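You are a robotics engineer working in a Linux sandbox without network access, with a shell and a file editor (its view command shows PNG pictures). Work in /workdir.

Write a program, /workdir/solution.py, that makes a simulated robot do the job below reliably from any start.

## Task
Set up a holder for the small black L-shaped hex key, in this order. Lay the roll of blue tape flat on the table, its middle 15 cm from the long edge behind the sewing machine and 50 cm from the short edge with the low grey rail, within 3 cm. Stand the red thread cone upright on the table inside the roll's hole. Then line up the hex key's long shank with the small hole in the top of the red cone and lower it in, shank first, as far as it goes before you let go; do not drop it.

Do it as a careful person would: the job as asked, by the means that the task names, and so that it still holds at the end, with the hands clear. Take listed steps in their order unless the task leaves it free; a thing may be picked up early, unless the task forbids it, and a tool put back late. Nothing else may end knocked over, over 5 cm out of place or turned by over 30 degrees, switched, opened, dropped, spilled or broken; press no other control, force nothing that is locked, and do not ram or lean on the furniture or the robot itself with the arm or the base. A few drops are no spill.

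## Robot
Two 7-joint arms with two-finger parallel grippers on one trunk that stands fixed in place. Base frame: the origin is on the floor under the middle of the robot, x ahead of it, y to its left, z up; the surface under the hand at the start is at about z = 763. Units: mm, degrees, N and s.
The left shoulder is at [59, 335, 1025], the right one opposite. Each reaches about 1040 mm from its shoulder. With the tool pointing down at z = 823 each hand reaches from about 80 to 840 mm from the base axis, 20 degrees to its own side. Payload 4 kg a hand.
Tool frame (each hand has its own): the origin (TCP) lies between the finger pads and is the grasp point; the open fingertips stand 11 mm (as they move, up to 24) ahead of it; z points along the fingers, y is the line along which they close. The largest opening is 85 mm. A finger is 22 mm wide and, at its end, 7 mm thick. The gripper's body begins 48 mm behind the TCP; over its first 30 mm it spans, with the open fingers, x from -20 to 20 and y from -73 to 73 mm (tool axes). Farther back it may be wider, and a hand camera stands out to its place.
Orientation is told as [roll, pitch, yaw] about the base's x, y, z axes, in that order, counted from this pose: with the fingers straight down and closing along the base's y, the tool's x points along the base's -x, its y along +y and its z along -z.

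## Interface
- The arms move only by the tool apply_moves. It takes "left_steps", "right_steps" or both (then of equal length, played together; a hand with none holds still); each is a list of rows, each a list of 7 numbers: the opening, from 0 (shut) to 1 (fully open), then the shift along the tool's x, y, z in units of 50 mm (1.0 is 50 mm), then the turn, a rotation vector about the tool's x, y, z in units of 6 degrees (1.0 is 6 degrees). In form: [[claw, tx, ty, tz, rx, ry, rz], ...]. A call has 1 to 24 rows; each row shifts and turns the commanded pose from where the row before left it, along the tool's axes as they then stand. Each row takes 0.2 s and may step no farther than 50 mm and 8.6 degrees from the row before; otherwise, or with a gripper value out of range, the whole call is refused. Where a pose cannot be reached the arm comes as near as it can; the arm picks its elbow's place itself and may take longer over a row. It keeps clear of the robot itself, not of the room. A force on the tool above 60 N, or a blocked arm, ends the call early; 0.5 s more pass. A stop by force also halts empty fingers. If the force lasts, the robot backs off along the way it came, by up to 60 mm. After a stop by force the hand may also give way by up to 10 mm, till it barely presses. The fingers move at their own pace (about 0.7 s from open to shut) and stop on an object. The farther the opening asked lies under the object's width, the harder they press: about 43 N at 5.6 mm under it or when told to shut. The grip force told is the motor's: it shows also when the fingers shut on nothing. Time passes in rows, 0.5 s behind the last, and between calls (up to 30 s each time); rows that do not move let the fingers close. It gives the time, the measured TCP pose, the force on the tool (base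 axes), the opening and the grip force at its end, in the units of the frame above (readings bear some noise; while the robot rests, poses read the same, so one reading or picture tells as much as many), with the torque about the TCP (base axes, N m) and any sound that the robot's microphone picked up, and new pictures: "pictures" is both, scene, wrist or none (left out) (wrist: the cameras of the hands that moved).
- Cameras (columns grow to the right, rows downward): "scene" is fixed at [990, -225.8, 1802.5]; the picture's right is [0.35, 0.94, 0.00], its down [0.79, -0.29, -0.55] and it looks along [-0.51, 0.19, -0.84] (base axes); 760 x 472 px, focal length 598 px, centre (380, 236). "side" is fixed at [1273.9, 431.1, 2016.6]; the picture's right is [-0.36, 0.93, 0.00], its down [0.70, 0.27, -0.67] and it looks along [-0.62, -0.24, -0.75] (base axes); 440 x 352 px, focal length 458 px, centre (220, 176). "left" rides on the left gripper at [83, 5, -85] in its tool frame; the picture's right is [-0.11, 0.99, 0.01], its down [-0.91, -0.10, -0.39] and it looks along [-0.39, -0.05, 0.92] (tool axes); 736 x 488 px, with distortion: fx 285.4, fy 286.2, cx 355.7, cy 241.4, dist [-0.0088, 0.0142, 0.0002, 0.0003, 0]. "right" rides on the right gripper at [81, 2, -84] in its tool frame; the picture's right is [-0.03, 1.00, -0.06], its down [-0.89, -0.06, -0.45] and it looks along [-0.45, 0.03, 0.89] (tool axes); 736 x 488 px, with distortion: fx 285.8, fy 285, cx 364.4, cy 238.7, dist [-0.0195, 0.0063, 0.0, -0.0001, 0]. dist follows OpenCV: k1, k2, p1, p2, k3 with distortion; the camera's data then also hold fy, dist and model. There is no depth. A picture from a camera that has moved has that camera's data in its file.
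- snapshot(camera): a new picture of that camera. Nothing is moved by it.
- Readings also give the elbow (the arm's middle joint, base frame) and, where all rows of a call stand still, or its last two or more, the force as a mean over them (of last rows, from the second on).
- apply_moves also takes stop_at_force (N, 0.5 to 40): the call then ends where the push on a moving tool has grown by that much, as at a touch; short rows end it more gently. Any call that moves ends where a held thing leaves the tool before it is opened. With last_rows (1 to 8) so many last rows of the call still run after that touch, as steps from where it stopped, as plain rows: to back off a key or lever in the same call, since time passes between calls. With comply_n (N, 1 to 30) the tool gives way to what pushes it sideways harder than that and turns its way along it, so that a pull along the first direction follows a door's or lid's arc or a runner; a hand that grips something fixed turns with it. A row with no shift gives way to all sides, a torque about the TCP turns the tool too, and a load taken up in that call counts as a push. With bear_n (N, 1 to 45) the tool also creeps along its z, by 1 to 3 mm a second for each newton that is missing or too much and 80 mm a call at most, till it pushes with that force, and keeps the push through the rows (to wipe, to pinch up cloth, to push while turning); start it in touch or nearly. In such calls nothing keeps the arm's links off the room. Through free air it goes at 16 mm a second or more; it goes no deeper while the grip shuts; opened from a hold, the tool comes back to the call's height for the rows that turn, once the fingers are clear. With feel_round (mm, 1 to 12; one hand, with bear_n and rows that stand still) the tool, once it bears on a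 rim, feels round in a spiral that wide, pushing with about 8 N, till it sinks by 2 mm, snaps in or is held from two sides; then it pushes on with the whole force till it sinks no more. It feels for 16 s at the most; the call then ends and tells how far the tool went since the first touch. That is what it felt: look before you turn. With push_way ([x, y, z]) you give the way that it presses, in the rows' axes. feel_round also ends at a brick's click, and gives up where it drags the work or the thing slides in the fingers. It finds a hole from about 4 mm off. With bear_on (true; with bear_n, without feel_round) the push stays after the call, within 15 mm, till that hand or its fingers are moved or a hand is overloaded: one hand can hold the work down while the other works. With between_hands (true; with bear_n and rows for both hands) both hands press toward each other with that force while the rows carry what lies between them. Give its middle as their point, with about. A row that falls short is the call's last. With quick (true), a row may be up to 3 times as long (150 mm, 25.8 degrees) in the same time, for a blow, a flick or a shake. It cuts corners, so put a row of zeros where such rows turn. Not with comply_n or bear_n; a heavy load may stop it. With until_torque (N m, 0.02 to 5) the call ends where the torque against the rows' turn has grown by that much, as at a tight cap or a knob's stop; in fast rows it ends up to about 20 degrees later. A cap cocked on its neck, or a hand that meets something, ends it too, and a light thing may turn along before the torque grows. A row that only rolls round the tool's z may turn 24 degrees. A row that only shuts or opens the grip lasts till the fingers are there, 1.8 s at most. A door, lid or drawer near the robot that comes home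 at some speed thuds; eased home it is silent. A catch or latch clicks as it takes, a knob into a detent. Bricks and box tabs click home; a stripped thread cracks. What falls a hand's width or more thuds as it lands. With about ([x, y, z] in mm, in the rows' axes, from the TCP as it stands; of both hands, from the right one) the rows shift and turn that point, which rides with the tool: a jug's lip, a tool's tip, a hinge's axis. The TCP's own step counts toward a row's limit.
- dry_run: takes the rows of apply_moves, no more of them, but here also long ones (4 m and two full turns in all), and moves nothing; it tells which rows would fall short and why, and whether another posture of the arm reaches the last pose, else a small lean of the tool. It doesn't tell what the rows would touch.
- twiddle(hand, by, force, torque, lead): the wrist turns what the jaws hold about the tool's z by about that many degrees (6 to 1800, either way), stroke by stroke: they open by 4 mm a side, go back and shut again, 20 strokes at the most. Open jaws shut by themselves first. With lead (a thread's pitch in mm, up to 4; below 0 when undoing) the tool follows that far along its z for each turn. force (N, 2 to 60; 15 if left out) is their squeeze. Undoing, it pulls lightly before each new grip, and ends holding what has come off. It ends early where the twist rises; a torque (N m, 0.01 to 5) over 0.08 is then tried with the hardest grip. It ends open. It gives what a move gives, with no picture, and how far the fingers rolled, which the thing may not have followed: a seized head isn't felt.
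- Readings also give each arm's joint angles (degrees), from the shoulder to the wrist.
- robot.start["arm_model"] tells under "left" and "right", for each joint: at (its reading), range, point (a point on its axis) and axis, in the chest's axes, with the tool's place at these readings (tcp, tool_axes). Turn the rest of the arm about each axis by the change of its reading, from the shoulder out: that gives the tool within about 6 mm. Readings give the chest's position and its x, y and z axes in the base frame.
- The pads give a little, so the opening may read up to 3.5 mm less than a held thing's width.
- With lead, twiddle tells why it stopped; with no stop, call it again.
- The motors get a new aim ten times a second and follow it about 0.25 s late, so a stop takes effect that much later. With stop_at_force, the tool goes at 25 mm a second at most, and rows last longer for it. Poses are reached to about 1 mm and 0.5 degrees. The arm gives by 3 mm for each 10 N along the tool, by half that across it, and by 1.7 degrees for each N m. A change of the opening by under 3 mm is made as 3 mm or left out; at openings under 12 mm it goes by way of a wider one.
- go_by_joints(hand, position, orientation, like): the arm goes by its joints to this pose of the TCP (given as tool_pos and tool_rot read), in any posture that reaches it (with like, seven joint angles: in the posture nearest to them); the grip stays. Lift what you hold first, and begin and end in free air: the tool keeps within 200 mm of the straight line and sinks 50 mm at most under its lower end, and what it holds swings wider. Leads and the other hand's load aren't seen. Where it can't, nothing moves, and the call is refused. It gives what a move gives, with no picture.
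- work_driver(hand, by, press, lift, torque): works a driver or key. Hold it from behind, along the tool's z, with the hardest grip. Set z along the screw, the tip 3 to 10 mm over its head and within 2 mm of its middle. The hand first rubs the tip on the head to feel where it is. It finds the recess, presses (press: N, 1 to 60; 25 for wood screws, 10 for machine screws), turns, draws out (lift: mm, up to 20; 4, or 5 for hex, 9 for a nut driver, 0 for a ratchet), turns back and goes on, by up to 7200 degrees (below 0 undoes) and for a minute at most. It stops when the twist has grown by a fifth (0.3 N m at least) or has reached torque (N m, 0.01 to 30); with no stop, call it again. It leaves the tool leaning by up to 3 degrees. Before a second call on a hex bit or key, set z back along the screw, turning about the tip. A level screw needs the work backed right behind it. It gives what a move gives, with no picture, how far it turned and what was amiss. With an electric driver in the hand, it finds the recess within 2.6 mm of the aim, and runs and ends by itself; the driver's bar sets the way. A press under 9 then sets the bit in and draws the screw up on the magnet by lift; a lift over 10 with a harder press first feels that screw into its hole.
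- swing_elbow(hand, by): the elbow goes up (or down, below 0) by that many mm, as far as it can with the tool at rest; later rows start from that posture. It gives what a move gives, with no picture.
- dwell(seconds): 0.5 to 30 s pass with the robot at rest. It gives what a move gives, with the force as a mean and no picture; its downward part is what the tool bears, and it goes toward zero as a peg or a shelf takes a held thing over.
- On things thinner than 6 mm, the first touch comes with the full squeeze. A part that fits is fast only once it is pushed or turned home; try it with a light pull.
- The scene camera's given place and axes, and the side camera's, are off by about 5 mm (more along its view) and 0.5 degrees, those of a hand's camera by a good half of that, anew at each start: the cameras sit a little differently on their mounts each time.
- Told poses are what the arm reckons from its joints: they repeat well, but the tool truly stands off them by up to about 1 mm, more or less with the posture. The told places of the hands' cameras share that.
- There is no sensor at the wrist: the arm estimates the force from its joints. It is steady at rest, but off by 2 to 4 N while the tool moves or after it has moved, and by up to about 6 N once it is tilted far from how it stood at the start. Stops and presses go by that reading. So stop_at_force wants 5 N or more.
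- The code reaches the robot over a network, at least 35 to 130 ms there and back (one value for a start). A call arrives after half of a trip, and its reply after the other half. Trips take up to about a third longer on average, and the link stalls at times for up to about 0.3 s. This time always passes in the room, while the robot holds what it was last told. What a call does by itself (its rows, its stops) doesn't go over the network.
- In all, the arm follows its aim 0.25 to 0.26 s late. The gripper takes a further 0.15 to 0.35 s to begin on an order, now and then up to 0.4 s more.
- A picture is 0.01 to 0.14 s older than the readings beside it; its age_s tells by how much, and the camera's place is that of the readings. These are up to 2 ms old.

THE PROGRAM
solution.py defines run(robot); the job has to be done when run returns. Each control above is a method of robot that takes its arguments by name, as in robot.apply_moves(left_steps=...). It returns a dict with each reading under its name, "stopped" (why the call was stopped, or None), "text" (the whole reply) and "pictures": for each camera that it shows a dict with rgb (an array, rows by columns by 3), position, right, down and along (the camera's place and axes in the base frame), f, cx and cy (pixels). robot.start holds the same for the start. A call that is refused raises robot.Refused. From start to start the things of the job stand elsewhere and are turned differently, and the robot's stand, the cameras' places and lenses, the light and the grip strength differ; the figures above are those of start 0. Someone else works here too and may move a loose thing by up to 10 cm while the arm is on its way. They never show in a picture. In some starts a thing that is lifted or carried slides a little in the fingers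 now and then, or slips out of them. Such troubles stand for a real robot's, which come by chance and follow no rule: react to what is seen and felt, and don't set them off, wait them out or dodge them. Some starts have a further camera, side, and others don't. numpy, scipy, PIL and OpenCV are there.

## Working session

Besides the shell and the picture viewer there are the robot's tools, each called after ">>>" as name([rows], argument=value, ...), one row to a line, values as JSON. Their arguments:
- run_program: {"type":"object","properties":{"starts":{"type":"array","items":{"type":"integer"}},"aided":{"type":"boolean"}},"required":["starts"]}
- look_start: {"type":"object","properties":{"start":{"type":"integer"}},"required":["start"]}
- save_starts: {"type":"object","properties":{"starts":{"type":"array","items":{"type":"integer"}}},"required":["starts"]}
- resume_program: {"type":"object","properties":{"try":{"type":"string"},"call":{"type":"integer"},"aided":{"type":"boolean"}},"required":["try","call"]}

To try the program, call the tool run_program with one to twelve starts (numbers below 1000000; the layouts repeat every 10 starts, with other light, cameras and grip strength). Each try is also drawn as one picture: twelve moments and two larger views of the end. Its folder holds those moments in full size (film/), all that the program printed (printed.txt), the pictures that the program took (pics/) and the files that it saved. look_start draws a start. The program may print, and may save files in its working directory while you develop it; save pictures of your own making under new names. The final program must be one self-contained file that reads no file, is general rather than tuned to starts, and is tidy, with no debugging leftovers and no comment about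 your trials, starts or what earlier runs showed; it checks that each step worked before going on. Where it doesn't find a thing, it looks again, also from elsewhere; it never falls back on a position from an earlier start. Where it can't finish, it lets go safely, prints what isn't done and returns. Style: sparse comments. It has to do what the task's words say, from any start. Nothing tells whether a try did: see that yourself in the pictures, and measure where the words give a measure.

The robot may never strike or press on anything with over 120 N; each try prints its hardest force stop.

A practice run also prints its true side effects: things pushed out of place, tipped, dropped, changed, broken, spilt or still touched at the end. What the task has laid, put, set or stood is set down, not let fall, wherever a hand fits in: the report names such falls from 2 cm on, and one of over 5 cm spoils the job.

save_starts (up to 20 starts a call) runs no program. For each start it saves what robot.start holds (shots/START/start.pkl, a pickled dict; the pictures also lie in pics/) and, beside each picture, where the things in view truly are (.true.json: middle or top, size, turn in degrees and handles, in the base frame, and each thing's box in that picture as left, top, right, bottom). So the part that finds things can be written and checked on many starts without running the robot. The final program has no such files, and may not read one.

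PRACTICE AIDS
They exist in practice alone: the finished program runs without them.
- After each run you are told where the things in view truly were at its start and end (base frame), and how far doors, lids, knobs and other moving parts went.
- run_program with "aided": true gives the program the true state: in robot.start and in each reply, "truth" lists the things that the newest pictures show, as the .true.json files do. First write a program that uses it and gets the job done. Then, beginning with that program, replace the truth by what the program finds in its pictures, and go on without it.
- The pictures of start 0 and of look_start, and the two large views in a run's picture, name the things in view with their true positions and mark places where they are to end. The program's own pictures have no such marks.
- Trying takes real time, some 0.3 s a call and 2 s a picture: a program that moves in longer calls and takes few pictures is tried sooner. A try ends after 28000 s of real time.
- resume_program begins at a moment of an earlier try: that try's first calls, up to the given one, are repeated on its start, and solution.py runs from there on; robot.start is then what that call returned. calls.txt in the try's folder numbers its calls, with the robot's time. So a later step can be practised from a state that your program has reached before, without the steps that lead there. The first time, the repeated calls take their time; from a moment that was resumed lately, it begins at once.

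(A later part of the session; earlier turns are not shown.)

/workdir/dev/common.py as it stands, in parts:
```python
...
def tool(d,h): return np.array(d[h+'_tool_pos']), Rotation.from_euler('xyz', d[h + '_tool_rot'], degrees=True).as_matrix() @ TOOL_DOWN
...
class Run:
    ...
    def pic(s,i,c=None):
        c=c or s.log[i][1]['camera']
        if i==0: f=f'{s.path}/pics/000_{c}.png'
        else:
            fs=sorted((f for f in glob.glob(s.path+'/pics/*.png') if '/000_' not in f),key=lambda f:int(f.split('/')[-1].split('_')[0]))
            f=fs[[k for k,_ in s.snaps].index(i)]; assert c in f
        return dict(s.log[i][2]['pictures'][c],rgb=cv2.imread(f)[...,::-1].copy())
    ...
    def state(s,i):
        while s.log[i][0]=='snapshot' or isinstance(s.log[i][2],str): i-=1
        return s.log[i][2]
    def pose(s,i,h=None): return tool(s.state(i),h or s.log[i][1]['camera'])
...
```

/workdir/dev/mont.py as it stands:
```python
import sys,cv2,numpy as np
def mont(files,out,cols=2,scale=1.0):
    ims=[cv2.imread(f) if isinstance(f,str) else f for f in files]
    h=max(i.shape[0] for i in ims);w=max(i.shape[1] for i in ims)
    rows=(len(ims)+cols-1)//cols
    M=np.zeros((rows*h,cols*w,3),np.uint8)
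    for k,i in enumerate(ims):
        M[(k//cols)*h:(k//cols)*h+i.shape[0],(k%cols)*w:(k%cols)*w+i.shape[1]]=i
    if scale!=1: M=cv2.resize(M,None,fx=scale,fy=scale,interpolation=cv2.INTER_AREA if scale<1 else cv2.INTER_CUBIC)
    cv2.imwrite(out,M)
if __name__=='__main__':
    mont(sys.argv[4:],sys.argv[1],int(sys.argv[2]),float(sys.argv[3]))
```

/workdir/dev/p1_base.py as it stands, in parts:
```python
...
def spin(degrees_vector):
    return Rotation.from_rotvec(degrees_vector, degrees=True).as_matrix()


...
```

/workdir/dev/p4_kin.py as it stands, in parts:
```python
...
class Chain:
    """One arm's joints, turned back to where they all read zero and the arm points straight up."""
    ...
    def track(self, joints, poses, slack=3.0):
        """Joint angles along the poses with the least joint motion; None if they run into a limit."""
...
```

```bash
cd /workdir && cat dev/tail.py dev/few.py dev/common.py dev/t_plan.py dev/t_find.py
```

```text
# ======== development harness
import pickle, time, traceback
np.set_printoptions(precision=1, suppress=True, linewidth=200)
_out = open('dev.txt', 'w')
def say(*a): print(*a, file=_out, flush=True)
TRUTH = {}
class Spy:
    def __init__(s, robot):
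        s.r, s.start, s.Refused, s.log, s.n = robot, robot.start, robot.Refused, [], 0
        s.note('start', {}, robot.start)
    def note(s, name, kw, o):
        q = dict(o); q['pictures'] = {c: {k: v for k, v in p.items() if k != 'rgb'} for c, p in (o.get('pictures') or {}).items()}
        s.log.append((name, kw, q))
        t = o.get('truth') or []
        if isinstance(t, dict): t = t.get('things') or [x for v in t.values() for x in (v['things'] if isinstance(v, dict) else v)]
        for x in t: TRUTH[x['name']] = x
        if name in ('apply_moves', 'go_by_joints'):
            h = kw.get('hand') or ('left' if 'left_steps' in kw else 'right')
            say('   #%d' % s.n, name[:5], h, 't', o['time'], np.array(o[h + '_tool_pos']), 'F', o[h + '_ft_force'], 'w', o[h + '_grip_width'], o[h + '_grasp_force'], 'q', np.array(o[h + '_joint angles']).round(), ('dq %.0f' % abs(np.subtract(kw['like'], o[h + '_joint angles'])).max()) if 'like' in kw else '', (o['stopped'] or '')[:140])
    def __getattr__(s, name):
        def f(**kw):
            s.n += 1
            try: o = getattr(s.r, name)(**kw)
            except s.Refused as e:
                s.log.append((name, kw, str(e))); say('   #%d REFUSED' % s.n, name, e); raise
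            s.note(name, kw, o)
            return o
        return f
def err(t):
    n = {Roll: 'masking tape', Cone: 'red thread cone', Key: 'hex key'}[type(t)]
    c = t.origin + 46 * t.shank + 16.5 * t.arm if isinstance(t, Key) else (t.origin + t.top) / 2
    txt = '%s at %s size %s tilt %.1f' % (t.NAME, c, t.size, angle(t.shank, -UP) if isinstance(t, Key) else angle(t.axis, UP))
    if n in TRUTH: txt += '  ERR %s true tilt %s size %s' % (c - TRUTH[n]['centre'], TRUTH[n]['tilt'], TRUTH[n]['size'][0])
    return txt
def wrap(cls, name, after):
    f = getattr(cls, name)
    def g(self, *a, **k):
        r = f(self, *a, **k); after(self, r, *a); return r
    setattr(cls, name, g)
def before(cls, name):
    f = getattr(cls, name)
    def g(self, *a, **k):
        say('==', name); return f(self, *a, **k)
    setattr(cls, name, g)
def table_err(job, r):
    say('table', job.goal, job.table.inward * 100)
    if "table's back leaf" in TRUTH:
        leaf = TRUTH["table's back leaf"]; U = heading(leaf['yaw'])
        say('goal ERR', job.goal - (leaf['top'] - 110 * U + 11 * np.cross(U, UP)), [(a.mount, a.mount_share) for a in job.arms])
wrap(Job, 'locate', lambda j, r, kind, views, *a: say(' locate', len(views), err(r) if r else kind.NAME + ' NONE'))
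wrap(Thing, 'in_hand', lambda t, r, v, pose: say(' hold', err(r[0]), 'shares', ['%.2f' % x for x in r[1]], 'moved', (r[0].origin - t.origin) @ pose[1], Rotation.from_matrix(r[0].axes @ t.axes.T).as_rotvec(degrees=True) @ pose[1]))
wrap(Job, 'roll_in', lambda j, r, *a: say(' roll_in', err(j.things[Roll])))
wrap(Job, 'cone_in', lambda j, r, *a: say(' cone_in', err(j.things[Cone])))
wrap(Job, 'close_in', lambda j, r, arm, kind, *a: say(' close_in', r, err(j.things[kind])))
wrap(Job, 'key_is_seated', lambda j, r, *a: say(' seated', r))
wrap(Arm, 'feel', lambda a, r, *x: say(' feel short %.1f' % r))
wrap(Job, 'find_table', table_err)
for n in ('survey', 'lay_roll', 'stand_cone', 'insert_key', 'put_aside', 'recover', 'lower_key', 'release_key', 'set_down'): before(Job, n)
_init = Setback.__init__
def _sb(self, m): say('!! SETBACK', m); Exception.__init__(self, m)
Setback.__init__ = _sb
_run = run
def run(robot):
    spy = Spy(robot); t = time.process_time()
    try: _run(spy)
    finally:
        pickle.dump(spy.log, open('log.pkl', 'wb')); say('cpu', time.process_time() - t)
MOST_ROUNDS = 7
import pickle,time,glob,json,sys
sys.path.insert(0,'dev')
from mont import mont
for f in sorted(glob.glob('dev/p[0-9]_*.py')): exec(compile(open(f).read(),f,'exec'))
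np.set_printoptions(precision=2,suppress=True,linewidth=160)
def tool(d,h): return np.array(d[h+'_tool_pos']), Rotation.from_euler('xyz', d[h + '_tool_rot'], degrees=True).as_matrix() @ TOOL_DOWN
def start(s): return pickle.load(open(f'shots/{s}/start.pkl','rb'))
def mounts(d): return {h:calibrate(View(d["pictures"][h]),tool(d,h))[0] for h in ('left','right')}
def truth(s):
    T={}
    for f in glob.glob(f'shots/{s}/pics/*.true.json'):
        for o in json.load(open(f))['things']: T[o['name']]=o
    return T
def true_things(T):
    leaf=T["table's back leaf"]; U=heading(leaf['yaw']);V=np.cross(U,UP); goal=leaf['top']-110*U+11*V
    tb=Table(goal-500*U-150*V,V)
    k=T['hex key'];kx=heading(k['yaw']);ky=np.cross(UP,kx);kc=k['centre']+kx*46-ky*16.5
    return tb,{Roll:Roll(tb.under(T['masking tape']['centre']),np.eye(3),np.array([T['masking tape']['size'][0]/2])),
      Cone:Cone(tb.under(T['red thread cone']['centre']),np.eye(3),np.array([118.])),
      Key:Key(tb.under(kc)+1.5*UP,np.column_stack([-kx,ky,-UP]),np.array(Key.LENGTHS))}
class Run:
        s.path=path if path.startswith('runs') else glob.glob('runs/'+path)[0]
        s.log=pickle.load(open(s.path+'/log.pkl','rb'))
        s.M={h:calibrate(View(s.pic(0,h)),tool(s.log[0][2],h))[0] for h in ('left','right')}
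        s.snaps=[(i,e[1]['camera']) for i,e in enumerate(s.log) if e[0]=='snapshot']
    def pic(s,i,c=None):
        c=c or s.log[i][1]['camera']
        if i==0: f=f'{s.path}/pics/000_{c}.png'
        else:
            fs=sorted((f for f in glob.glob(s.path+'/pics/*.png') if '/000_' not in f),key=lambda f:int(f.split('/')[-1].split('_')[0]))
            f=fs[[k for k,_ in s.snaps].index(i)]; assert c in f
        return dict(s.log[i][2]['pictures'][c],rgb=cv2.imread(f)[...,::-1].copy())
    def view(s,i): return View(s.pic(i),s.M[s.log[i][1]['camera']])
    def state(s,i):
        while s.log[i][0]=='snapshot' or isinstance(s.log[i][2],str): i-=1
        return s.log[i][2]
    def pose(s,i,h=None): return tool(s.state(i),h or s.log[i][1]['camera'])
    def truth(s,i):
        T={}
        for e in s.log[:i+1]:
            if not isinstance(e[2],str):
                for x in e[2].get('truth') or []: T[x['name']]=x
        return T
def overlay(pic,view,things,scale=3,box=None):
    px=np.concatenate([view.project(t.points) for t in things])
    lo,hi=box or (np.maximum(px.min(0)-30,0).astype(int),np.minimum(px.max(0)+30,view.size).astype(int))
    im=cv2.resize(np.ascontiguousarray(pic[lo[1]:hi[1],lo[0]:hi[0],::-1]),None,fx=scale,fy=scale,interpolation=cv2.INTER_CUBIC)
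    for t,col in zip(things,[(0,255,0),(0,255,255),(255,255,0),(255,0,255)]):
        for o in t.outlines(view):
            for q in view.project(t.points[o.index]): cv2.circle(im,tuple(np.int32((q-lo+0.5)*scale)),1,col,-1)
    return im
def gray(a,lo,hi): return np.repeat(np.uint8(np.clip((a-lo)/(hi-lo),0,1)*255)[...,None],3,2)
exec(open('dev/common.py').read())
class R: pass
def mkjob(s):
    r=R(); r.start=start(s); job=Job(r)
    job.table,job.things=true_things(truth(s))
    def travel(arm,pose,joints): arm.readings[arm.side+'_joint angles']=joints
    job.travel=travel
    for a in job.arms: job.park(a)
    job.clutter=locate_clutter([a.first_view for a in job.arms],job.table,job.things.values())
    return job
def show(job,name,thing,grasps,endings):
    t=time.time(); p=job.plan(thing,grasps,endings); t=time.time()-t
    if not p: print('   ',name,'NONE %.1fs'%t); return None
    arm,g,q=p; sp=job.space(arm,[type(thing)],True); lifted=shifted(g,UP*thing.LIFT); q1=sp.track(q,route([job.aloft(g),g,lifted])); load=thing.carried(g,NOWHERE)
    for way,end in sp.ways(lifted,load,endings(thing,g)):
        q2=sp.track(q1,way+route(end))
        if q2 is not None: break
    B=np.column_stack([job.table.along,job.table.inward,UP]); P=np.array([w[0] for w in way])
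    print('   ',name,arm.side,'%.1fs'%t,'x',(g[1][:,0]@B).round(1),'-> x',(end[-1][1][:,0]@B).round(1),'z',(end[-1][1][:,2]@B).round(1),'len %.0f/%.0f maxh %.0f gap %.0f'%(norm(np.diff(P,axis=0)).sum(),norm(P[0]-P[-1]),P[:,2].max()-g[0][2],sp.hand_gaps(way,load.WIDTH,load).min()),q1.round(),q2.round(),flush=True)
    return p
if __name__=='__main__':
  for s in (map(int,sys.argv[1:]) if sys.argv[1:] else range(10)):
    job=mkjob(s); th=job.things
    print(s,'rests',[(job.table.local(p[0]).round(),q.round()) for p,q in job.rests.values()],len(job.clutter))
    show(job,'roll',th[Roll],th[Roll].grasps(),partial(job.onto,[job.goal]))
    th[Roll]=th[Roll].set_at(job.goal)
    show(job,'cone',th[Cone],th[Cone].grasps(),partial(job.onto,[job.goal]))
    th[Cone]=th[Cone].set_at(job.goal)
    show(job,'key ',th[Key],th[Key].arm_grasps(),job.into_cone) or show(job,'keyaside',th[Key],th[Key].grasps(),job.aside)
exec(open('dev/common.py').read())
for s in (map(int,sys.argv[1:]) if sys.argv[1:] else range(40)):
    d=start(s);M=mounts(d);T=truth(s)
    vs=[View(p,M[c]) if c in M else View(p,weight=0.05) for c,p in d['pictures'].items()]
    t0=time.time()
    roll=locate_roll(vs,760,20); t1=time.time()
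    leaf=T["table's back leaf"]; U=heading(leaf['yaw']);V=np.cross(U,UP); goal=leaf['top']-110*U+11*V
    tb=locate_table(vs,roll.origin[2],roll.origin); t2=time.time()
    if tb is None: print(s,'no table'); continue
    cone=locate_cone(vs,tb); t3=time.time()
    k=T['hex key'];kx=heading(k['yaw']);ky=np.cross(UP,kx);kc=k['centre']+kx*46-ky*16.5
    ks=[key_in_view(v,tb,np.array([(20.0,-40.0), STRIP])) for v in vs[1:3]]; t4=time.time()
    key=locate_key(vs[1:3],tb)
    print(s,'roll',roll.origin-[*T['masking tape']['centre'][:2],leaf['top'][2]],'%.1f'%(2*roll.radius-T['masking tape']['size'][0]),'goal',(tb.point(500,150)-goal)[:2].round(),'cone',cone and (cone.origin-T['red thread cone']['centre'])[:2].round(1),cone and cone.upright,
      'key',key and (key.origin-kc)[:2].round(1),key and key.size.round(1),' '.join('%.2f%s'%(c,'' if a and norm(a.origin-kc)<30 else 'X') for a,c in ks),flush=True)
print(np.diff([t0,t1,t2,t3,t4]))
```

```bash
cd /workdir && ls runs runs/006_start1 && grep -v '^   #' runs/006_start1/dev.txt | cut -c1-220 | head -120
```

```text
runs:
002_start0
003_start0
003_start6
005_start6
006_start0
006_start1
006_start6

runs/006_start1:
calls.txt
dev.txt
film
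film.png
log.pkl
pics
printed.txt
solution.py
== survey
 locate 2 roll at [705.5 -35.3 764.8] size [58.9] tilt 0.0  ERR [-0.5 -2.3 -0.2] true tilt 0 size 117.0
 locate 2 red cone at [802.6 213.7 810.3] size [118.] tilt 0.0  ERR [-0.4 -3.3 -0.7] true tilt 0 size 68.0
 locate 2 hex key NONE
 feel short 20.6
 locate 2 roll at [705.4 -35.3 765.2] size [58.8] tilt 0.0  ERR [-0.6 -2.3  0.2] true tilt 0 size 117.0
table [664.  -49.7 752.1] [ 70.5 -70.9   0. ]
goal ERR [-5.  -1.1  0.1] [(array([2.8, 2.7, 4.6]), np.float64(0.9487179487179487)), (array([ 2. ,  0.2, -2.6]), np.float64(0.7948717948717948))]
== survey
 locate 2 roll at [705.6 -35.2 765.4] size [58.9] tilt 0.0  ERR [-0.4 -2.2  0.4] true tilt 0 size 117.0
 locate 2 red cone at [803.2 213.5 811.1] size [118.] tilt 0.0  ERR [ 0.2 -3.5  0.1] true tilt 0 size 68.0
 locate 2 hex key at [ 451.5 -214.7  753.6] size [94.1 34.5] tilt 90.0  ERR [ 38.5 -67.7   0.6] true tilt 0 size 95.0
== lay_roll
 locate 1 roll at [705.4 -32.6 765.1] size [58.3] tilt 0.0  ERR [-0.6  0.4  0.1] true tilt 0 size 117.0
 locate 1 roll at [705.3 -32.3 765. ] size [57.9] tilt 0.0  ERR [-0.7  0.7  0. ] true tilt 0 size 117.0
 feel short 0.0
 close_in True roll at [705.1 -31.7 765. ] size [57.7] tilt 0.0  ERR [-0.9  1.3 -0. ] true tilt 0 size 117.0
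 hold roll at [704.  -30.8 780.8] size [57.7] tilt 0.8  ERR [-0.   0.2 -0.2] true tilt 0 size 117.0 shares ['0.74'] moved [ 0.6 -0.8  1. ] [-0.4 -0.7  0.2]
== set_down
 hold roll at [664.1 -50.3 783.1] size [57.7] tilt 0.3  ERR [ 0.1  0.7 -0.9] true tilt 1 size 117.0 shares ['0.75'] moved [ 0.1  0.  -0.4] [ 0.  -0.   0.1]
 feel short 9.7
== survey
 locate 2 roll at [664.  -52.4 765.6] size [59.2] tilt 0.0  ERR [-1.  -1.4  0.6] true tilt 0 size 117.0
 locate 2 red cone at [803.4 213.5 811.1] size [118.] tilt 0.0  ERR [ 0.4 -3.5  0.1] true tilt 0 size 68.0
 locate 2 hex key NONE
== stand_cone
 locate 1 red cone at [804.5 215.  811.1] size [118.] tilt 0.0  ERR [ 1.5 -2.   0.1] true tilt 0 size 68.0
 locate 1 red cone at [804.9 215.3 810.7] size [118.] tilt 0.0  ERR [ 1.9 -1.7 -0.3] true tilt 0 size 68.0
 feel short 0.0
 close_in True red cone at [805.3 215.6 810.5] size [117.5] tilt 0.0  ERR [ 2.3 -1.4 -0.5] true tilt 0 size 68.0
 hold red cone at [806.2 214.8 849.2] size [117.5] tilt 0.5  ERR [ 2.2 -1.2  1.2] true tilt 0 size 68.0 shares ['0.77'] moved [ 0.6  0.9 -0.7] [-0.4 -0.3  0.1]
== set_down
 hold red cone at [663.1 -52.8 849.3] size [117.5] tilt 0.2  ERR [ 1.1 -1.8  0.3] true tilt 1 size 68.0 shares ['0.82'] moved [-0.4  0.   0.6] [ 0.   0.2 -0. ]
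 roll_in roll at [665.7 -52.8 765.4] size [58.4] tilt 0.0  ERR [ 0.7 -1.8  0.4] true tilt 0 size 117.0
 feel short 9.7
== survey
 locate 2 roll at [664.5 -52.4 765.1] size [59.2] tilt 0.0  ERR [-0.5 -1.4  0.1] true tilt 0 size 117.0
 locate 2 red cone at [666.4 -50.6 811.2] size [118.] tilt 0.0  ERR [ 2.4 -0.6  0.2] true tilt 0 size 68.0
 locate 2 hex key NONE
 locate 1 hex key at [ 437.5 -123.2  753.6] size [93.5 34.5] tilt 90.0  ERR [24.5 23.8  0.6] true tilt 0 size 95.0
== insert_key
 locate 1 hex key at [ 439.5 -128.4  753.6] size [94.2 34.5] tilt 90.0  ERR [26.5 18.6  0.6] true tilt 0 size 95.0
 locate 1 hex key at [ 441.7 -131.6  753.6] size [90.7 39.9] tilt 90.0  ERR [28.7 15.4  0.6] true tilt 0 size 95.0
 close_in False hex key at [ 441.7 -131.6  753.6] size [90.7 39.9] tilt 90.0  ERR [28.7 15.4  0.6] true tilt 0 size 95.0
 locate 1 hex key at [ 439.3 -128.7  753.6] size [94.1 34.5] tilt 90.0  ERR [26.3 18.3  0.6] true tilt 0 size 95.0
 locate 1 hex key at [ 413.1 -149.   753.6] size [92.4 34.5] tilt 90.0  ERR [ 0.1 -2.   0.6] true tilt 0 size 95.0
 close_in False hex key at [ 413.1 -149.   753.6] size [92.4 34.5] tilt 90.0  ERR [ 0.1 -2.   0.6] true tilt 0 size 95.0
 locate 1 hex key at [ 439.4 -128.4  753.6] size [94.1 34.5] tilt 90.0  ERR [26.4 18.6  0.6] true tilt 0 size 95.0
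 close_in False hex key at [ 439.4 -128.4  753.6] size [94.1 34.5] tilt 90.0  ERR [26.4 18.6  0.6] true tilt 0 size 95.0
 locate 1 hex key at [ 439.5 -128.4  753.6] size [94.1 34.5] tilt 90.0  ERR [26.5 18.6  0.6] true tilt 0 size 95.0
 locate 1 hex key at [ 413.7 -148.7  753.6] size [92.5 34.5] tilt 90.0  ERR [ 0.7 -1.7  0.6] true tilt 0 size 95.0
 close_in False hex key at [ 413.7 -148.7  753.6] size [92.5 34.5] tilt 90.0  ERR [ 0.7 -1.7  0.6] true tilt 0 size 95.0
 locate 1 hex key at [ 439.4 -128.5  753.6] size [94.1 34.5] tilt 90.0  ERR [26.4 18.5  0.6] true tilt 0 size 95.0
 close_in False hex key at [ 439.4 -128.5  753.6] size [94.1 34.5] tilt 90.0  ERR [26.4 18.5  0.6] true tilt 0 size 95.0
!! SETBACK the hex key does not stay in place
== recover
== survey
 locate 2 roll at [664.5 -52.4 765.1] size [59.3] tilt 0.0  ERR [-0.5 -1.4  0.1] true tilt 0 size 117.0
 locate 2 red cone at [666.6 -50.8 811.2] size [118.] tilt 0.0  ERR [ 2.6 -0.8  0.2] true tilt 0 size 68.0
 locate 2 hex key at [ 451.6 -214.1  753.6] size [93.5 34.5] tilt 90.0  ERR [ 38.6 -67.1   0.6] true tilt 0 size 95.0
== insert_key
 locate 1 hex key at [ 448.  -141.9  753.6] size [93.5 34.5] tilt 90.0  ERR [35.   5.1  0.6] true tilt 0 size 95.0
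 close_in False hex key at [ 448.  -141.9  753.6] size [93.5 34.5] tilt 90.0  ERR [35.   5.1  0.6] true tilt 0 size 95.0
 locate 1 hex key at [ 439.3 -128.1  753.6] size [94.3 34.5] tilt 90.0  ERR [26.3 18.9  0.6] true tilt 0 size 95.0
 close_in False hex key at [ 439.3 -128.1  753.6] size [94.3 34.5] tilt 90.0  ERR [26.3 18.9  0.6] true tilt 0 size 95.0
 locate 1 hex key at [ 439.1 -128.6  753.6] size [94.1 34.5] tilt 90.0  ERR [26.1 18.4  0.6] true tilt 0 size 95.0
 locate 1 hex key at [ 413.4 -148.9  753.6] size [92.3 34.5] tilt 90.0  ERR [ 0.4 -1.9  0.6] true tilt 0 size 95.0
 close_in False hex key at [ 413.4 -148.9  753.6] size [92.3 34.5] tilt 90.0  ERR [ 0.4 -1.9  0.6] true tilt 0 size 95.0
 locate 1 hex key at [ 439.6 -128.6  753.6] size [94.2 34.5] tilt 90.0  ERR [26.6 18.4  0.6] true tilt 0 size 95.0
 close_in False hex key at [ 439.6 -128.6  753.6] size [94.2 34.5] tilt 90.0  ERR [26.6 18.4  0.6] true tilt 0 size 95.0
 locate 1 hex key at [ 439.5 -128.5  753.6] size [94.1 34.5] tilt 90.0  ERR [26.5 18.5  0.6] true tilt 0 size 95.0
 locate 1 hex key at [ 434.7 -121.4  753.6] size [93.5 34.5] tilt 90.0  ERR [21.7 25.6  0.6] true tilt 0 size 95.0
 close_in False hex key at [ 434.7 -121.4  753.6] size [93.5 34.5] tilt 90.0  ERR [21.7 25.6  0.6] true tilt 0 size 95.0
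!! SETBACK the hex key does not stay in place
== recover
== survey
 locate 2 roll at [664.4 -52.1 765.1] size [59.4] tilt 0.0  ERR [-0.6 -1.1  0.1] true tilt 0 size 117.0
 locate 2 red cone at [666.6 -50.5 811.2] size [118.] tilt 0.0  ERR [ 2.6 -0.5  0.2] true tilt 0 size 68.0
 locate 2 hex key at [ 452.  -214.2  753.6] size [94.  34.5] tilt 90.0  ERR [ 39.  -67.2   0.6] true tilt 0 size 95.0
== insert_key
 locate 1 hex key at [ 447.7 -142.1  753.6] size [93.5 34.5] tilt 90.0  ERR [34.7  4.9  0.6] true tilt 0 size 95.0
 close_in False hex key at [ 447.7 -142.1  753.6] size [93.5 34.5] tilt 90.0  ERR [34.7  4.9  0.6] true tilt 0 size 95.0
 locate 1 hex key at [ 439.5 -128.2  753.6] size [94.4 34.5] tilt 90.0  ERR [26.5 18.8  0.6] true tilt 0 size 95.0
 close_in False hex key at [ 439.5 -128.2  753.6] size [94.4 34.5] tilt 90.0  ERR [26.5 18.8  0.6] true tilt 0 size 95.0
 locate 1 hex key at [ 439.4 -128.6  753.6] size [94.2 34.5] tilt 90.0  ERR [26.4 18.4  0.6] true tilt 0 size 95.0
 locate 1 hex key at [ 413.8 -149.3  753.6] size [91.9 34.5] tilt 90.0  ERR [ 0.8 -2.3  0.6] true tilt 0 size 95.0
 close_in False hex key at [ 413.8 -149.3  753.6] size [91.9 34.5] tilt 90.0  ERR [ 0.8 -2.3  0.6] true tilt 0 size 95.0
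 locate 1 hex key at [ 439.4 -128.5  753.6] size [94.1 34.5] tilt 90.0  ERR [26.4 18.5  0.6] true tilt 0 size 95.0
 close_in False hex key at [ 439.4 -128.5  753.6] size [94.1 34.5] tilt 90.0  ERR [26.4 18.5  0.6] true tilt 0 size 95.0
 locate 1 hex key at [ 439.5 -128.3  753.6] size [94.1 34.5] tilt 90.0  ERR [26.5 18.7  0.6] true tilt 0 size 95.0
 locate 1 hex key at [ 413.3 -149.   753.6] size [92.3 34.5] tilt 90.0  ERR [ 0.3 -2.   0.6] true tilt 0 size 95.0
 close_in False hex key at [ 413.3 -149.   753.6] size [92.3 34.5] tilt 90.0  ERR [ 0.3 -2.   0.6] true tilt 0 size 95.0
!! SETBACK the hex key does not stay in place
== recover
== survey
 locate 2 roll at [665.  -52.5 765.1] size [59.4] tilt 0.0  ERR [ 0.  -1.5  0.1] true tilt 0 size 117.0
 locate 2 red cone at [666.6 -50.6 811.2] size [118.] tilt 0.0  ERR [ 2.6 -0.6  0.2] true tilt 0 size 68.0
 locate 2 hex key at [ 452.4 -214.6  753.6] size [93.6 34.5] tilt 90.0  ERR [ 39.4 -67.6   0.6] true tilt 0 size 95.0
== insert_key
 locate 1 hex key at [ 448.  -141.9  753.6] size [93.5 34.5] tilt 90.0  ERR [35.   5.1  0.6] true tilt 0 size 95.0
 close_in False hex key at [ 448.  -141.9  753.6] size [93.5 34.5] tilt 90.0  ERR [35.   5.1  0.6] true tilt 0 size 95.0
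 locate 1 hex key at [ 439.3 -128.5  753.6] size [94.3 34.5] tilt 90.0  ERR [26.3 18.5  0.6] true tilt 0 size 95.0
 close_in False hex key at [ 439.3 -128.5  753.6] size [94.3 34.5] tilt 90.0  ERR [26.3 18.5  0.6] true tilt 0 size 95.0
 locate 1 hex key at [ 439.6 -128.5  753.6] size [94.1 34.5] tilt 90.0  ERR [26.6 18.5  0.6] true tilt 0 size 95.0
 locate 1 hex key at [ 413.2 -148.7  753.6] size [92.2 34.5] tilt 90.0  ERR [ 0.2 -1.7  0.6] true tilt 0 size 95.0
 close_in False hex key at [ 413.2 -148.7  753.6] size [92.2 34.5] tilt 90.0  ERR [ 0.2 -1.7  0.6] true tilt 0 size 95.0
 locate 1 hex key at [ 439.3 -128.6  753.6] size [94.1 34.5] tilt 90.0  ERR [26.3 18.4  0.6] true tilt 0 size 95.0
 close_in False hex key at [ 439.3 -128.6  753.6] size [94.1 34.5] tilt 90.0  ERR [26.3 18.4  0.6] true tilt 0 size 95.0
 locate 1 hex key at [ 439.3 -128.6  753.6] size [94.1 34.5] tilt 90.0  ERR [26.3 18.4  0.6] true tilt 0 size 95.0
 locate 1 hex key at [ 413.4 -149.3  753.6] size [92.  34.5] tilt 90.0  ERR [ 0.4 -2.3  0.6] true tilt 0 size 95.0
 close_in False hex key at [ 413.4 -149.3  753.6] size [92.  34.5] tilt 90.0  ERR [ 0.4 -2.3  0.6] true tilt 0 size 95.0
!! SETBACK the hex key does not stay in place
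== recover
== survey
 locate 2 roll at [664.5 -52.3 765.1] size [59.4] tilt 0.0  ERR [-0.5 -1.3  0.1] true tilt 0 size 117.0
 locate 2 red cone at [666.6 -50.8 811.3] size [118.] tilt 0.0  ERR [ 2.6 -0.8  0.3] true tilt 0 size 68.0
 locate 2 hex key at [ 452.3 -213.8  753.6] size [93.6 34.5] tilt 90.0  ERR [ 39.3 -66.8   0.6] true tilt 0 size 95.0
== insert_key
 locate 1 hex key at [ 448.7 -143.2  753.6] size [93.5 34.5] tilt 90.0  ERR [35.7  3.8  0.6] true tilt 0 size 95.0
 close_in False hex key at [ 448.7 -143.2  753.6] size [93.5 34.5] tilt 90.0  ERR [35.7  3.8  0.6] true tilt 0 size 95.0
```

View /workdir/start0/pics/000_scene.png

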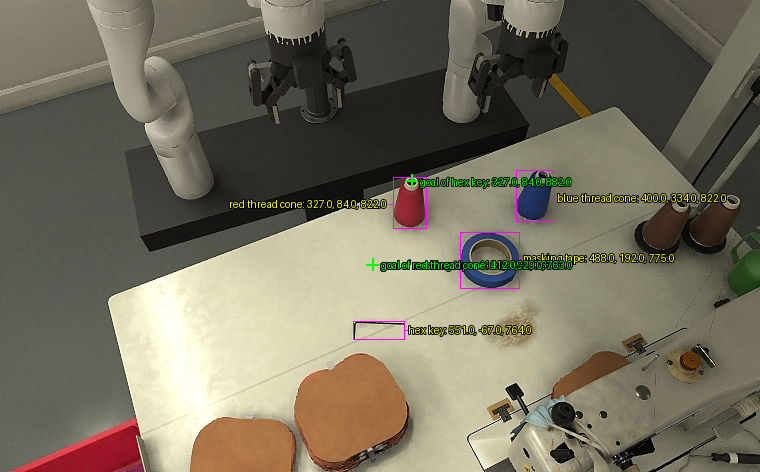

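```bash
cd /workdir && cat dev/mont.py && cat > dev/t1.py <<'E'
exec(open('dev/common.py').read())
r=Run('006_start1')
print(r.snaps[:60])
for i,c in r.snaps[:60]: print(i,c,r.pose(i)[0])
E
python dev/t1.py; grep -n -v '^   #' runs/006_start1/dev.txt | cut -c1-200 | sed -n '120,200p'
```

```text
import sys,cv2,numpy as np
def mont(files,out,cols=2,scale=1.0):
    ims=[cv2.imread(f) if isinstance(f,str) else f for f in files]
    h=max(i.shape[0] for i in ims);w=max(i.shape[1] for i in ims)
    rows=(len(ims)+cols-1)//cols
    M=np.zeros((rows*h,cols*w,3),np.uint8)
    for k,i in enumerate(ims):
        M[(k//cols)*h:(k//cols)*h+i.shape[0],(k%cols)*w:(k%cols)*w+i.shape[1]]=i
    if scale!=1: M=cv2.resize(M,None,fx=scale,fy=scale,interpolation=cv2.INTER_AREA if scale<1 else cv2.INTER_CUBIC)
    cv2.imwrite(out,M)
if __name__=='__main__':
    mont(sys.argv[4:],sys.argv[1],int(sys.argv[2]),float(sys.argv[3]))
[(3, 'right'), (4, 'left'), (11, 'right'), (12, 'left'), (15, 'right'), (17, 'right'), (20, 'right'), (23, 'right'), (25, 'right'), (33, 'right'), (34, 'left'), (37, 'left'), (39, 'left'), (42, 'left'), (45, 'left'), (48, 'left'), (56, 'right'), (57, 'left'), (59, 'right'), (62, 'right'), (64, 'right'), (68, 'right'), (70, 'right'), (74, 'right'), (78, 'right'), (80, 'right'), (84, 'right'), (87, 'right'), (88, 'left'), (91, 'right'), (95, 'right'), (99, 'right'), (101, 'right'), (105, 'right'), (109, 'right'), (111, 'right'), (114, 'right'), (115, 'left'), (118, 'right'), (122, 'right'), (126, 'right'), (128, 'right'), (132, 'right'), (136, 'right'), (138, 'right'), (141, 'right'), (142, 'left'), (145, 'right'), (149, 'right'), (153, 'right'), (155, 'right'), (159, 'right'), (163, 'right'), (165, 'right'), (168, 'right'), (169, 'left'), (172, 'right'), (176, 'right'),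 (180, 'right'), (182, 'right')]
3 right [ 445.3 -240.2 1095.3]
4 left [ 779.2  179.8 1091.1]
11 right [ 445.8 -240.2 1094.5]
12 left [ 779.2  179.7 1091.1]
15 right [656.5 -26.3 903.2]
17 right [656.8 -24.  832.3]
20 right [657.1 -23.6 782.5]
23 right [656.6 -23.4 801.1]
25 right [616.8 -43.1 803.2]
33 right [ 445.5 -240.  1094.9]
34 left [ 779.2  179.7 1091.1]
37 left [771.8 213.6 972.5]
39 left [792.5 214.9 906.1]
42 left [804.8 215.2 855.6]
45 left [804.9 215.2 893.7]
48 left [662.1 -52.8 894.5]
56 right [ 445.7 -239.7 1094.8]
57 left [ 778.9  179.9 1091.1]
59 right [ 581.4 -137.4 1009.9]
62 right [ 417.3 -124.   895.6]
64 right [ 420.2 -128.3  825.1]
68 right [ 422.6 -131.4  895.8]
70 right [ 419.1 -129.1  825.7]
74 right [ 421.4 -130.8  895.2]
78 right [ 419.7 -128.   895.1]
80 right [ 419.7 -128.6  826.7]
84 right [ 421.3 -129.7  895.8]
87 right [ 445.6 -239.9 1094.8]
88 left [ 778.8  179.7 1091.2]
91 right [ 413.8 -243.5  895.9]
95 right [433.3 -96.2 895.6]
99 right [ 419.4 -128.4  895.3]
101 right [ 419.1 -128.4  825.5]
105 right [ 421.  -130.8  895.8]
109 right [ 419.4 -128.9  895.6]
111 right [ 418.9 -129.1  825.1]
114 right [ 445.8 -240.4 1094.9]
115 left [ 778.8  179.6 1091.2]
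118 right [ 414.  -243.6  895.5]
122 right [434.  -96.4 896. ]
126 right [ 420.1 -128.1  896. ]
128 right [ 419.1 -130.   825.9]
132 right [ 421.  -131.2  896.3]
136 right [ 420.  -129.   895.3]
138 right [ 419.4 -128.9  825.9]
141 right [ 445.5 -239.5 1094.8]
142 left [ 778.8  179.6 1091.2]
145 right [ 413.6 -244.4  896.4]
149 right [433.9 -96.2 895.9]
153 right [ 419.4 -128.9  896.4]
155 right [ 419.3 -129.5  825.5]
159 right [ 421.5 -130.6  894.6]
163 right [ 419.7 -128.6  896. ]
165 right [ 419.6 -130.1  825.6]
168 right [ 445.9 -240.  1095.2]
169 left [ 778.8  179.6 1091.2]
172 right [ 414.2 -243.5  895.8]
176 right [433.8 -97.2 895.6]
180 right [ 418.5 -128.9  895.1]
182 right [ 420.  -128.8  826.1]
235: close_in False hex key at [ 448.7 -143.2  753.6] size [93.5 34.5] tilt 90.0  ERR [35.7  3.8  0.6] true tilt 0 size 95.0
239: locate 1 hex key at [ 439.6 -128.4  753.6] size [94.4 34.5] tilt 90.0  ERR [26.6 18.6  0.6] true tilt 0 size 95.0
240: close_in False hex key at [ 439.6 -128.4  753.6] size [94.4 34.5] tilt 90.0  ERR [26.6 18.6  0.6] true tilt 0 size 95.0
244: locate 1 hex key at [ 439.3 -128.6  753.6] size [94.1 34.5] tilt 90.0  ERR [26.3 18.4  0.6] true tilt 0 size 95.0
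246: locate 1 hex key at [ 440.7 -130.4  753.6] size [92.3 34.5] tilt 90.0  ERR [27.7 16.6  0.6] true tilt 0 size 95.0
250: feel short 8.0
251: close_in False hex key at [ 443.5 -136.4  753.6] size [92.3 34.5] tilt 90.0  ERR [ 36.5 106.6   0.6] true tilt 0 size 95.0
255: locate 1 hex key at [ 407.6 -243.7  753.6] size [93.5 34.5] tilt 90.0  ERR [ 0.6 -0.7  0.6] true tilt 0 size 95.0
256: close_in False hex key at [ 407.6 -243.7  753.6] size [93.5 34.5] tilt 90.0  ERR [ 0.6 -0.7  0.6] true tilt 0 size 95.0
260: locate 1 hex key at [ 407.3 -243.8  753.6] size [92.7 34.7] tilt 90.0  ERR [ 0.3 -0.8  0.6] true tilt 0 size 95.0
262: locate 1 hex key at [ 407.6 -243.4  753.6] size [92.6 34.6] tilt 90.0  ERR [ 0.6 -0.4  0.6] true tilt 0 size 95.0
266: feel short 8.1
267: close_in True hex key at [ 408.  -243.2  753.7] size [92.2 34.8] tilt 90.0  ERR [ 1.  -0.2  0.7] true tilt 0 size 95.0
270: hold hex key at [ 406.  -243.5  772.2] size [92.2 34.8] tilt 91.0  ERR [-1.  -0.5  0.2] true tilt 0 size 95.0 shares ['0.89'] moved [-1.4 -0.2  0.5] [-1.  -1.2  0.3]
271:!! SETBACK there is no way to carry the hex key
272:== recover
273: locate 2 roll NONE
274: locate 2 red cone at [663.9 -56.4 811.1] size [118.] tilt 0.0  ERR [-0.1 -6.4  0.1] true tilt 0 size 68.0
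276:!! SETBACK the right hand did not get where it was sent: stopped in row 2 (right hand): the held thing left the tool; the commanded pose is now the measured one
279: feel short 26.4
284:cpu 11.797351602
```

```bash
cd /workdir && cat > dev/t1.py <<'E'
exec(open('dev/common.py').read())
r=Run('006_start1')
mont([r.pic(i)['rgb'][...,::-1] for i in (56,59,62,64,70,91)],'dev/m1.png',2)
E
python dev/t1.py; sed -n '262,284p' runs/006_start1/dev.txt | cut -c1-260
```

```text
 locate 1 hex key at [ 407.6 -243.4  753.6] size [92.6 34.6] tilt 90.0  ERR [ 0.6 -0.4  0.6] true tilt 0 size 95.0
   #197 apply right t 337.6 [ 371.1 -213.2  824.5] F [-2.0, 0.5, 0.1] w 20.4 0.0 q [-13.  33. -46. 124.  40.  38. -27.]  
   #198 apply right t 338.7 [ 370.8 -212.6  790.6] F [-1.2, 1.7, 0.9] w 20.4 0.0 q [ -8.  37. -39. 126.  45.  32. -32.]  
   #199 apply right t 341.9 [ 370.6 -212.3  775.9] F [-1.8, 0.2, 0.9] w 20.4 0.0 q [ -6.  38. -37. 127.  49.  29. -36.]  stopped in row 13 (right hand): the force on the tool changed by as much as was asked; the commanded pose now lies on the row's line, as fa
 feel short 8.1
 close_in True hex key at [ 408.  -243.2  753.7] size [92.2 34.8] tilt 90.0  ERR [ 1.  -0.2  0.7] true tilt 0 size 95.0
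   #201 apply right t 343.9 [ 370.6 -212.3  775.9] F [-1.5, 0.3, 0.4] w 2.4 85.4 q [ -6.  38. -37. 127.  49.  29. -36.]  
   #202 apply right t 345.1 [ 370.3 -211.9  793.8] F [-0.2, -0.4, -1.5] w 2.4 85.9 q [ -8.  36. -40. 126.  46.  32. -33.]  
 hold hex key at [ 406.  -243.5  772.2] size [92.2 34.8] tilt 91.0  ERR [-1.  -0.5  0.2] true tilt 0 size 95.0 shares ['0.89'] moved [-1.4 -0.2  0.5] [-1.  -1.2  0.3]
!! SETBACK there is no way to carry the hex key
== recover
 locate 2 roll NONE
 locate 2 red cone at [663.9 -56.4 811.1] size [118.] tilt 0.0  ERR [-0.1 -6.4  0.1] true tilt 0 size 68.0
   #206 apply right t 346.6 [ 370.9 -211.5  793.5] F [0.0, -0.6, -0.6] w 0.0 64.4 q [ -8.  36. -40. 126.  46.  32. -33.]  stopped in row 2 (right hand): the held thing left the tool; the commanded pose is now the measured one
!! SETBACK the right hand did not get where it was sent: stopped in row 2 (right hand): the held thing left the tool; the commanded pose is now the measured one
   #207 apply right t 348.6 [ 371.4 -211.6  778.7] F [-0.8, 0.5, -0.2] w 0.0 64.3 q [ -6.  38. -37. 127.  48.  30. -36.]  stopped in row 7 (right hand): the force on the tool changed by as much as was asked; the commanded pose now lies on the row's line, as fa
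   #208 apply right t 349.8 [ 372.3 -211.6  778.5] F [-1.9, 0.1, 0.9] w 0.0 64.4 q [ -6.  38. -37. 127.  48.  30. -36.]  stopped in row 3 (right hand): the force on the tool changed by as much as was asked; the commanded pose now lies on the row's line, as far
 feel short 26.4
   #209 apply right t 351.4 [ 371.3 -212.1  778.2] F [-1.0, -0.1, -0.3] w 20.0 0.2 q [ -6.  38. -37. 127.  48.  30. -36.]  
   #210 apply right t 352.8 [ 370.8 -211.4  823.6] F [-0.7, -0.2, -0.8] w 20.0 0.1 q [-12.  33. -45. 125.  40.  37. -28.]  
   #211 apply right t 354.7 [ 369.8 -212.   981.3] F [-1.3, 0.6, -1.4] w 20.0 0.0 q [-31.  17. -64. 110.  17.  63.  -7.]  
   #212 go_by right t 358.4 [ 445.6 -239.9 1095.5] F [-1.8, -1.1, -1.3] w 20.0 0.1 q [ -4. -11.   1. 120. -34.  42.  41.] dq 1 
cpu 11.797351602
```

View /workdir/dev/m1.png

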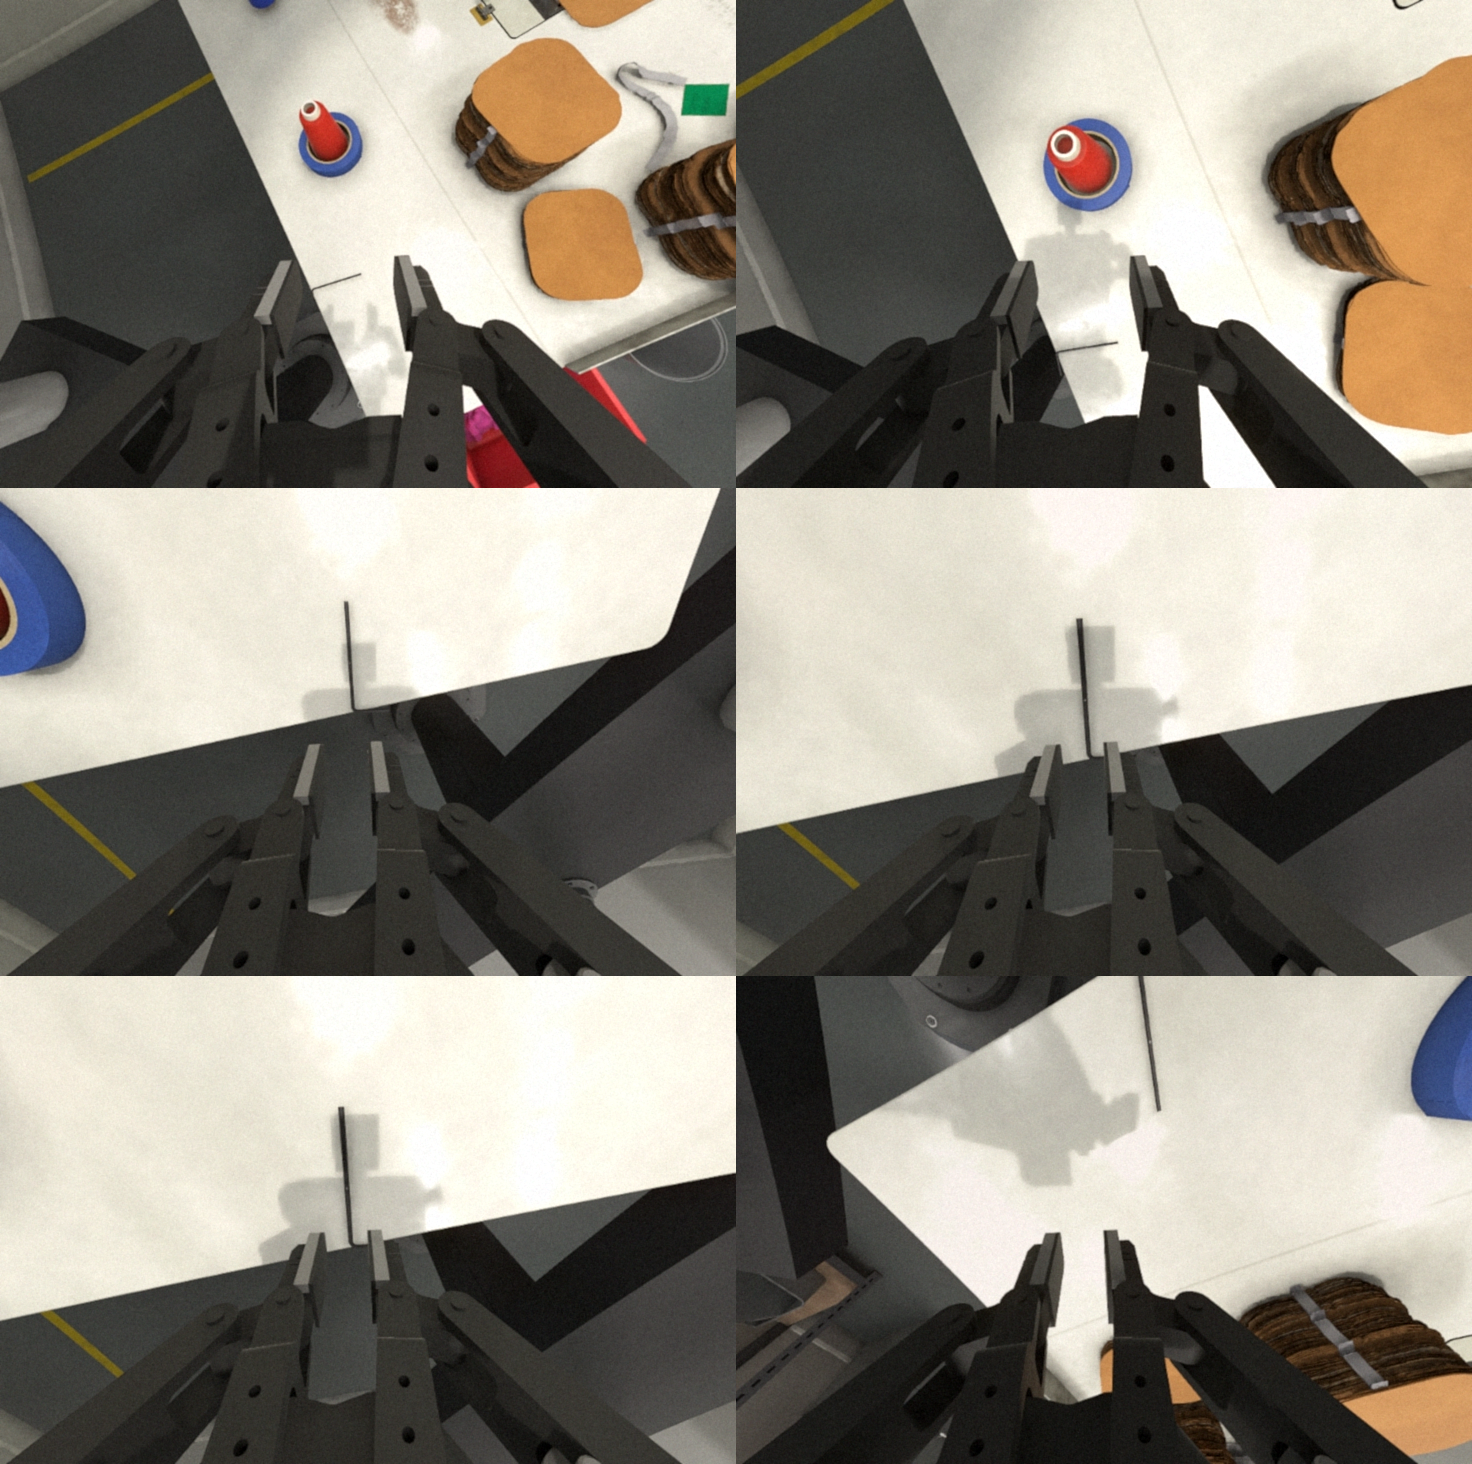

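```bash
cd /workdir && cat > dev/t_trk.py <<'E'
exec(open('dev/common.py').read())
data=[]
for name in sys.argv[1:]:
    r=Run(name); st=r.log[0][2]; ch={h:Chain(st,h) for h in ('left','right')}
    for i,(n,kw,o) in enumerate(r.log):
        if n!='apply_moves' or isinstance(o,str) or o['stopped']: continue
        h='left' if 'left_steps' in kw else 'right'
        b=r.state(i-1); p=tool(b,h); poses=[]
        for row in kw[h+'_steps']:
            p=(p[0]+p[1]@np.array(row[1:4])*50,p[1]@spin(np.array(row[4:])*6)); poses.append(p)
        q0=np.array(b[h+'_joint angles']); q1=np.array(o[h+'_joint angles'])
        if abs(q1-q0).max()<8: continue
        pr=ch[h].track(q0,poses,-50)
        data.append((ch[h],q0,poses,q1))
        if pr is not None and abs(pr[-1]-q1).max()>2: print(name,i,h,q0.round(),q1.round(),(pr[-1]-q1).round())
print(len(data)); print(ch['left'].limits)
E
python dev/t_trk.py 006_start1 006_start0 006_start6 | cut -c1-200; sed -n '255,262p' runs/006_start1/dev.txt | cut -c1-200
```

```text
006_start6 6 right [  2.  -2.  -5. 121.   0.  61.   0.] [  8.  23.   0. 139.  -0.  18.   0.] [-3.  0. -3. -0.  5.  0. -5.]
110
[[-175. -126. -175.   18. -175. -117. -175.]
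 [ 175.  126.  175.  145.  175.  117.  175.]]
 locate 1 hex key at [ 407.6 -243.7  753.6] size [93.5 34.5] tilt 90.0  ERR [ 0.6 -0.7  0.6] true tilt 0 size 95.0
 close_in False hex key at [ 407.6 -243.7  753.6] size [93.5 34.5] tilt 90.0  ERR [ 0.6 -0.7  0.6] true tilt 0 size 95.0
   #191 apply right t 329.0 [ 423.4 -136.   983.3] F [-0.9, -0.1, -1.1] w 20.4 0.1 q [ 29.  18.   1.  97.   0.  65. -85.]  
   #192 go_by right t 333.7 [ 370.2 -212.7  981.9] F [-1.5, 1.2, -1.0] w 20.4 0.0 q [-31.  18. -65. 109.  18.  64.  -7.] dq 5 
   #193 apply right t 335.0 [ 371.5 -212.7  895.9] F [-0.8, 0.9, 0.6] w 20.4 0.0 q [-22.  26. -57. 119.  29.  50. -18.]  
 locate 1 hex key at [ 407.3 -243.8  753.6] size [92.7 34.7] tilt 90.0  ERR [ 0.3 -0.8  0.6] true tilt 0 size 95.0
   #195 apply right t 336.6 [ 369.6 -213.7  825.7] F [-1.2, 0.6, 0.4] w 20.4 0.2 q [-13.  33. -46. 124.  39.  38. -27.]  
 locate 1 hex key at [ 407.6 -243.4  753.6] size [92.6 34.6] tilt 90.0  ERR [ 0.6 -0.4  0.6] true tilt 0 size 95.0
```

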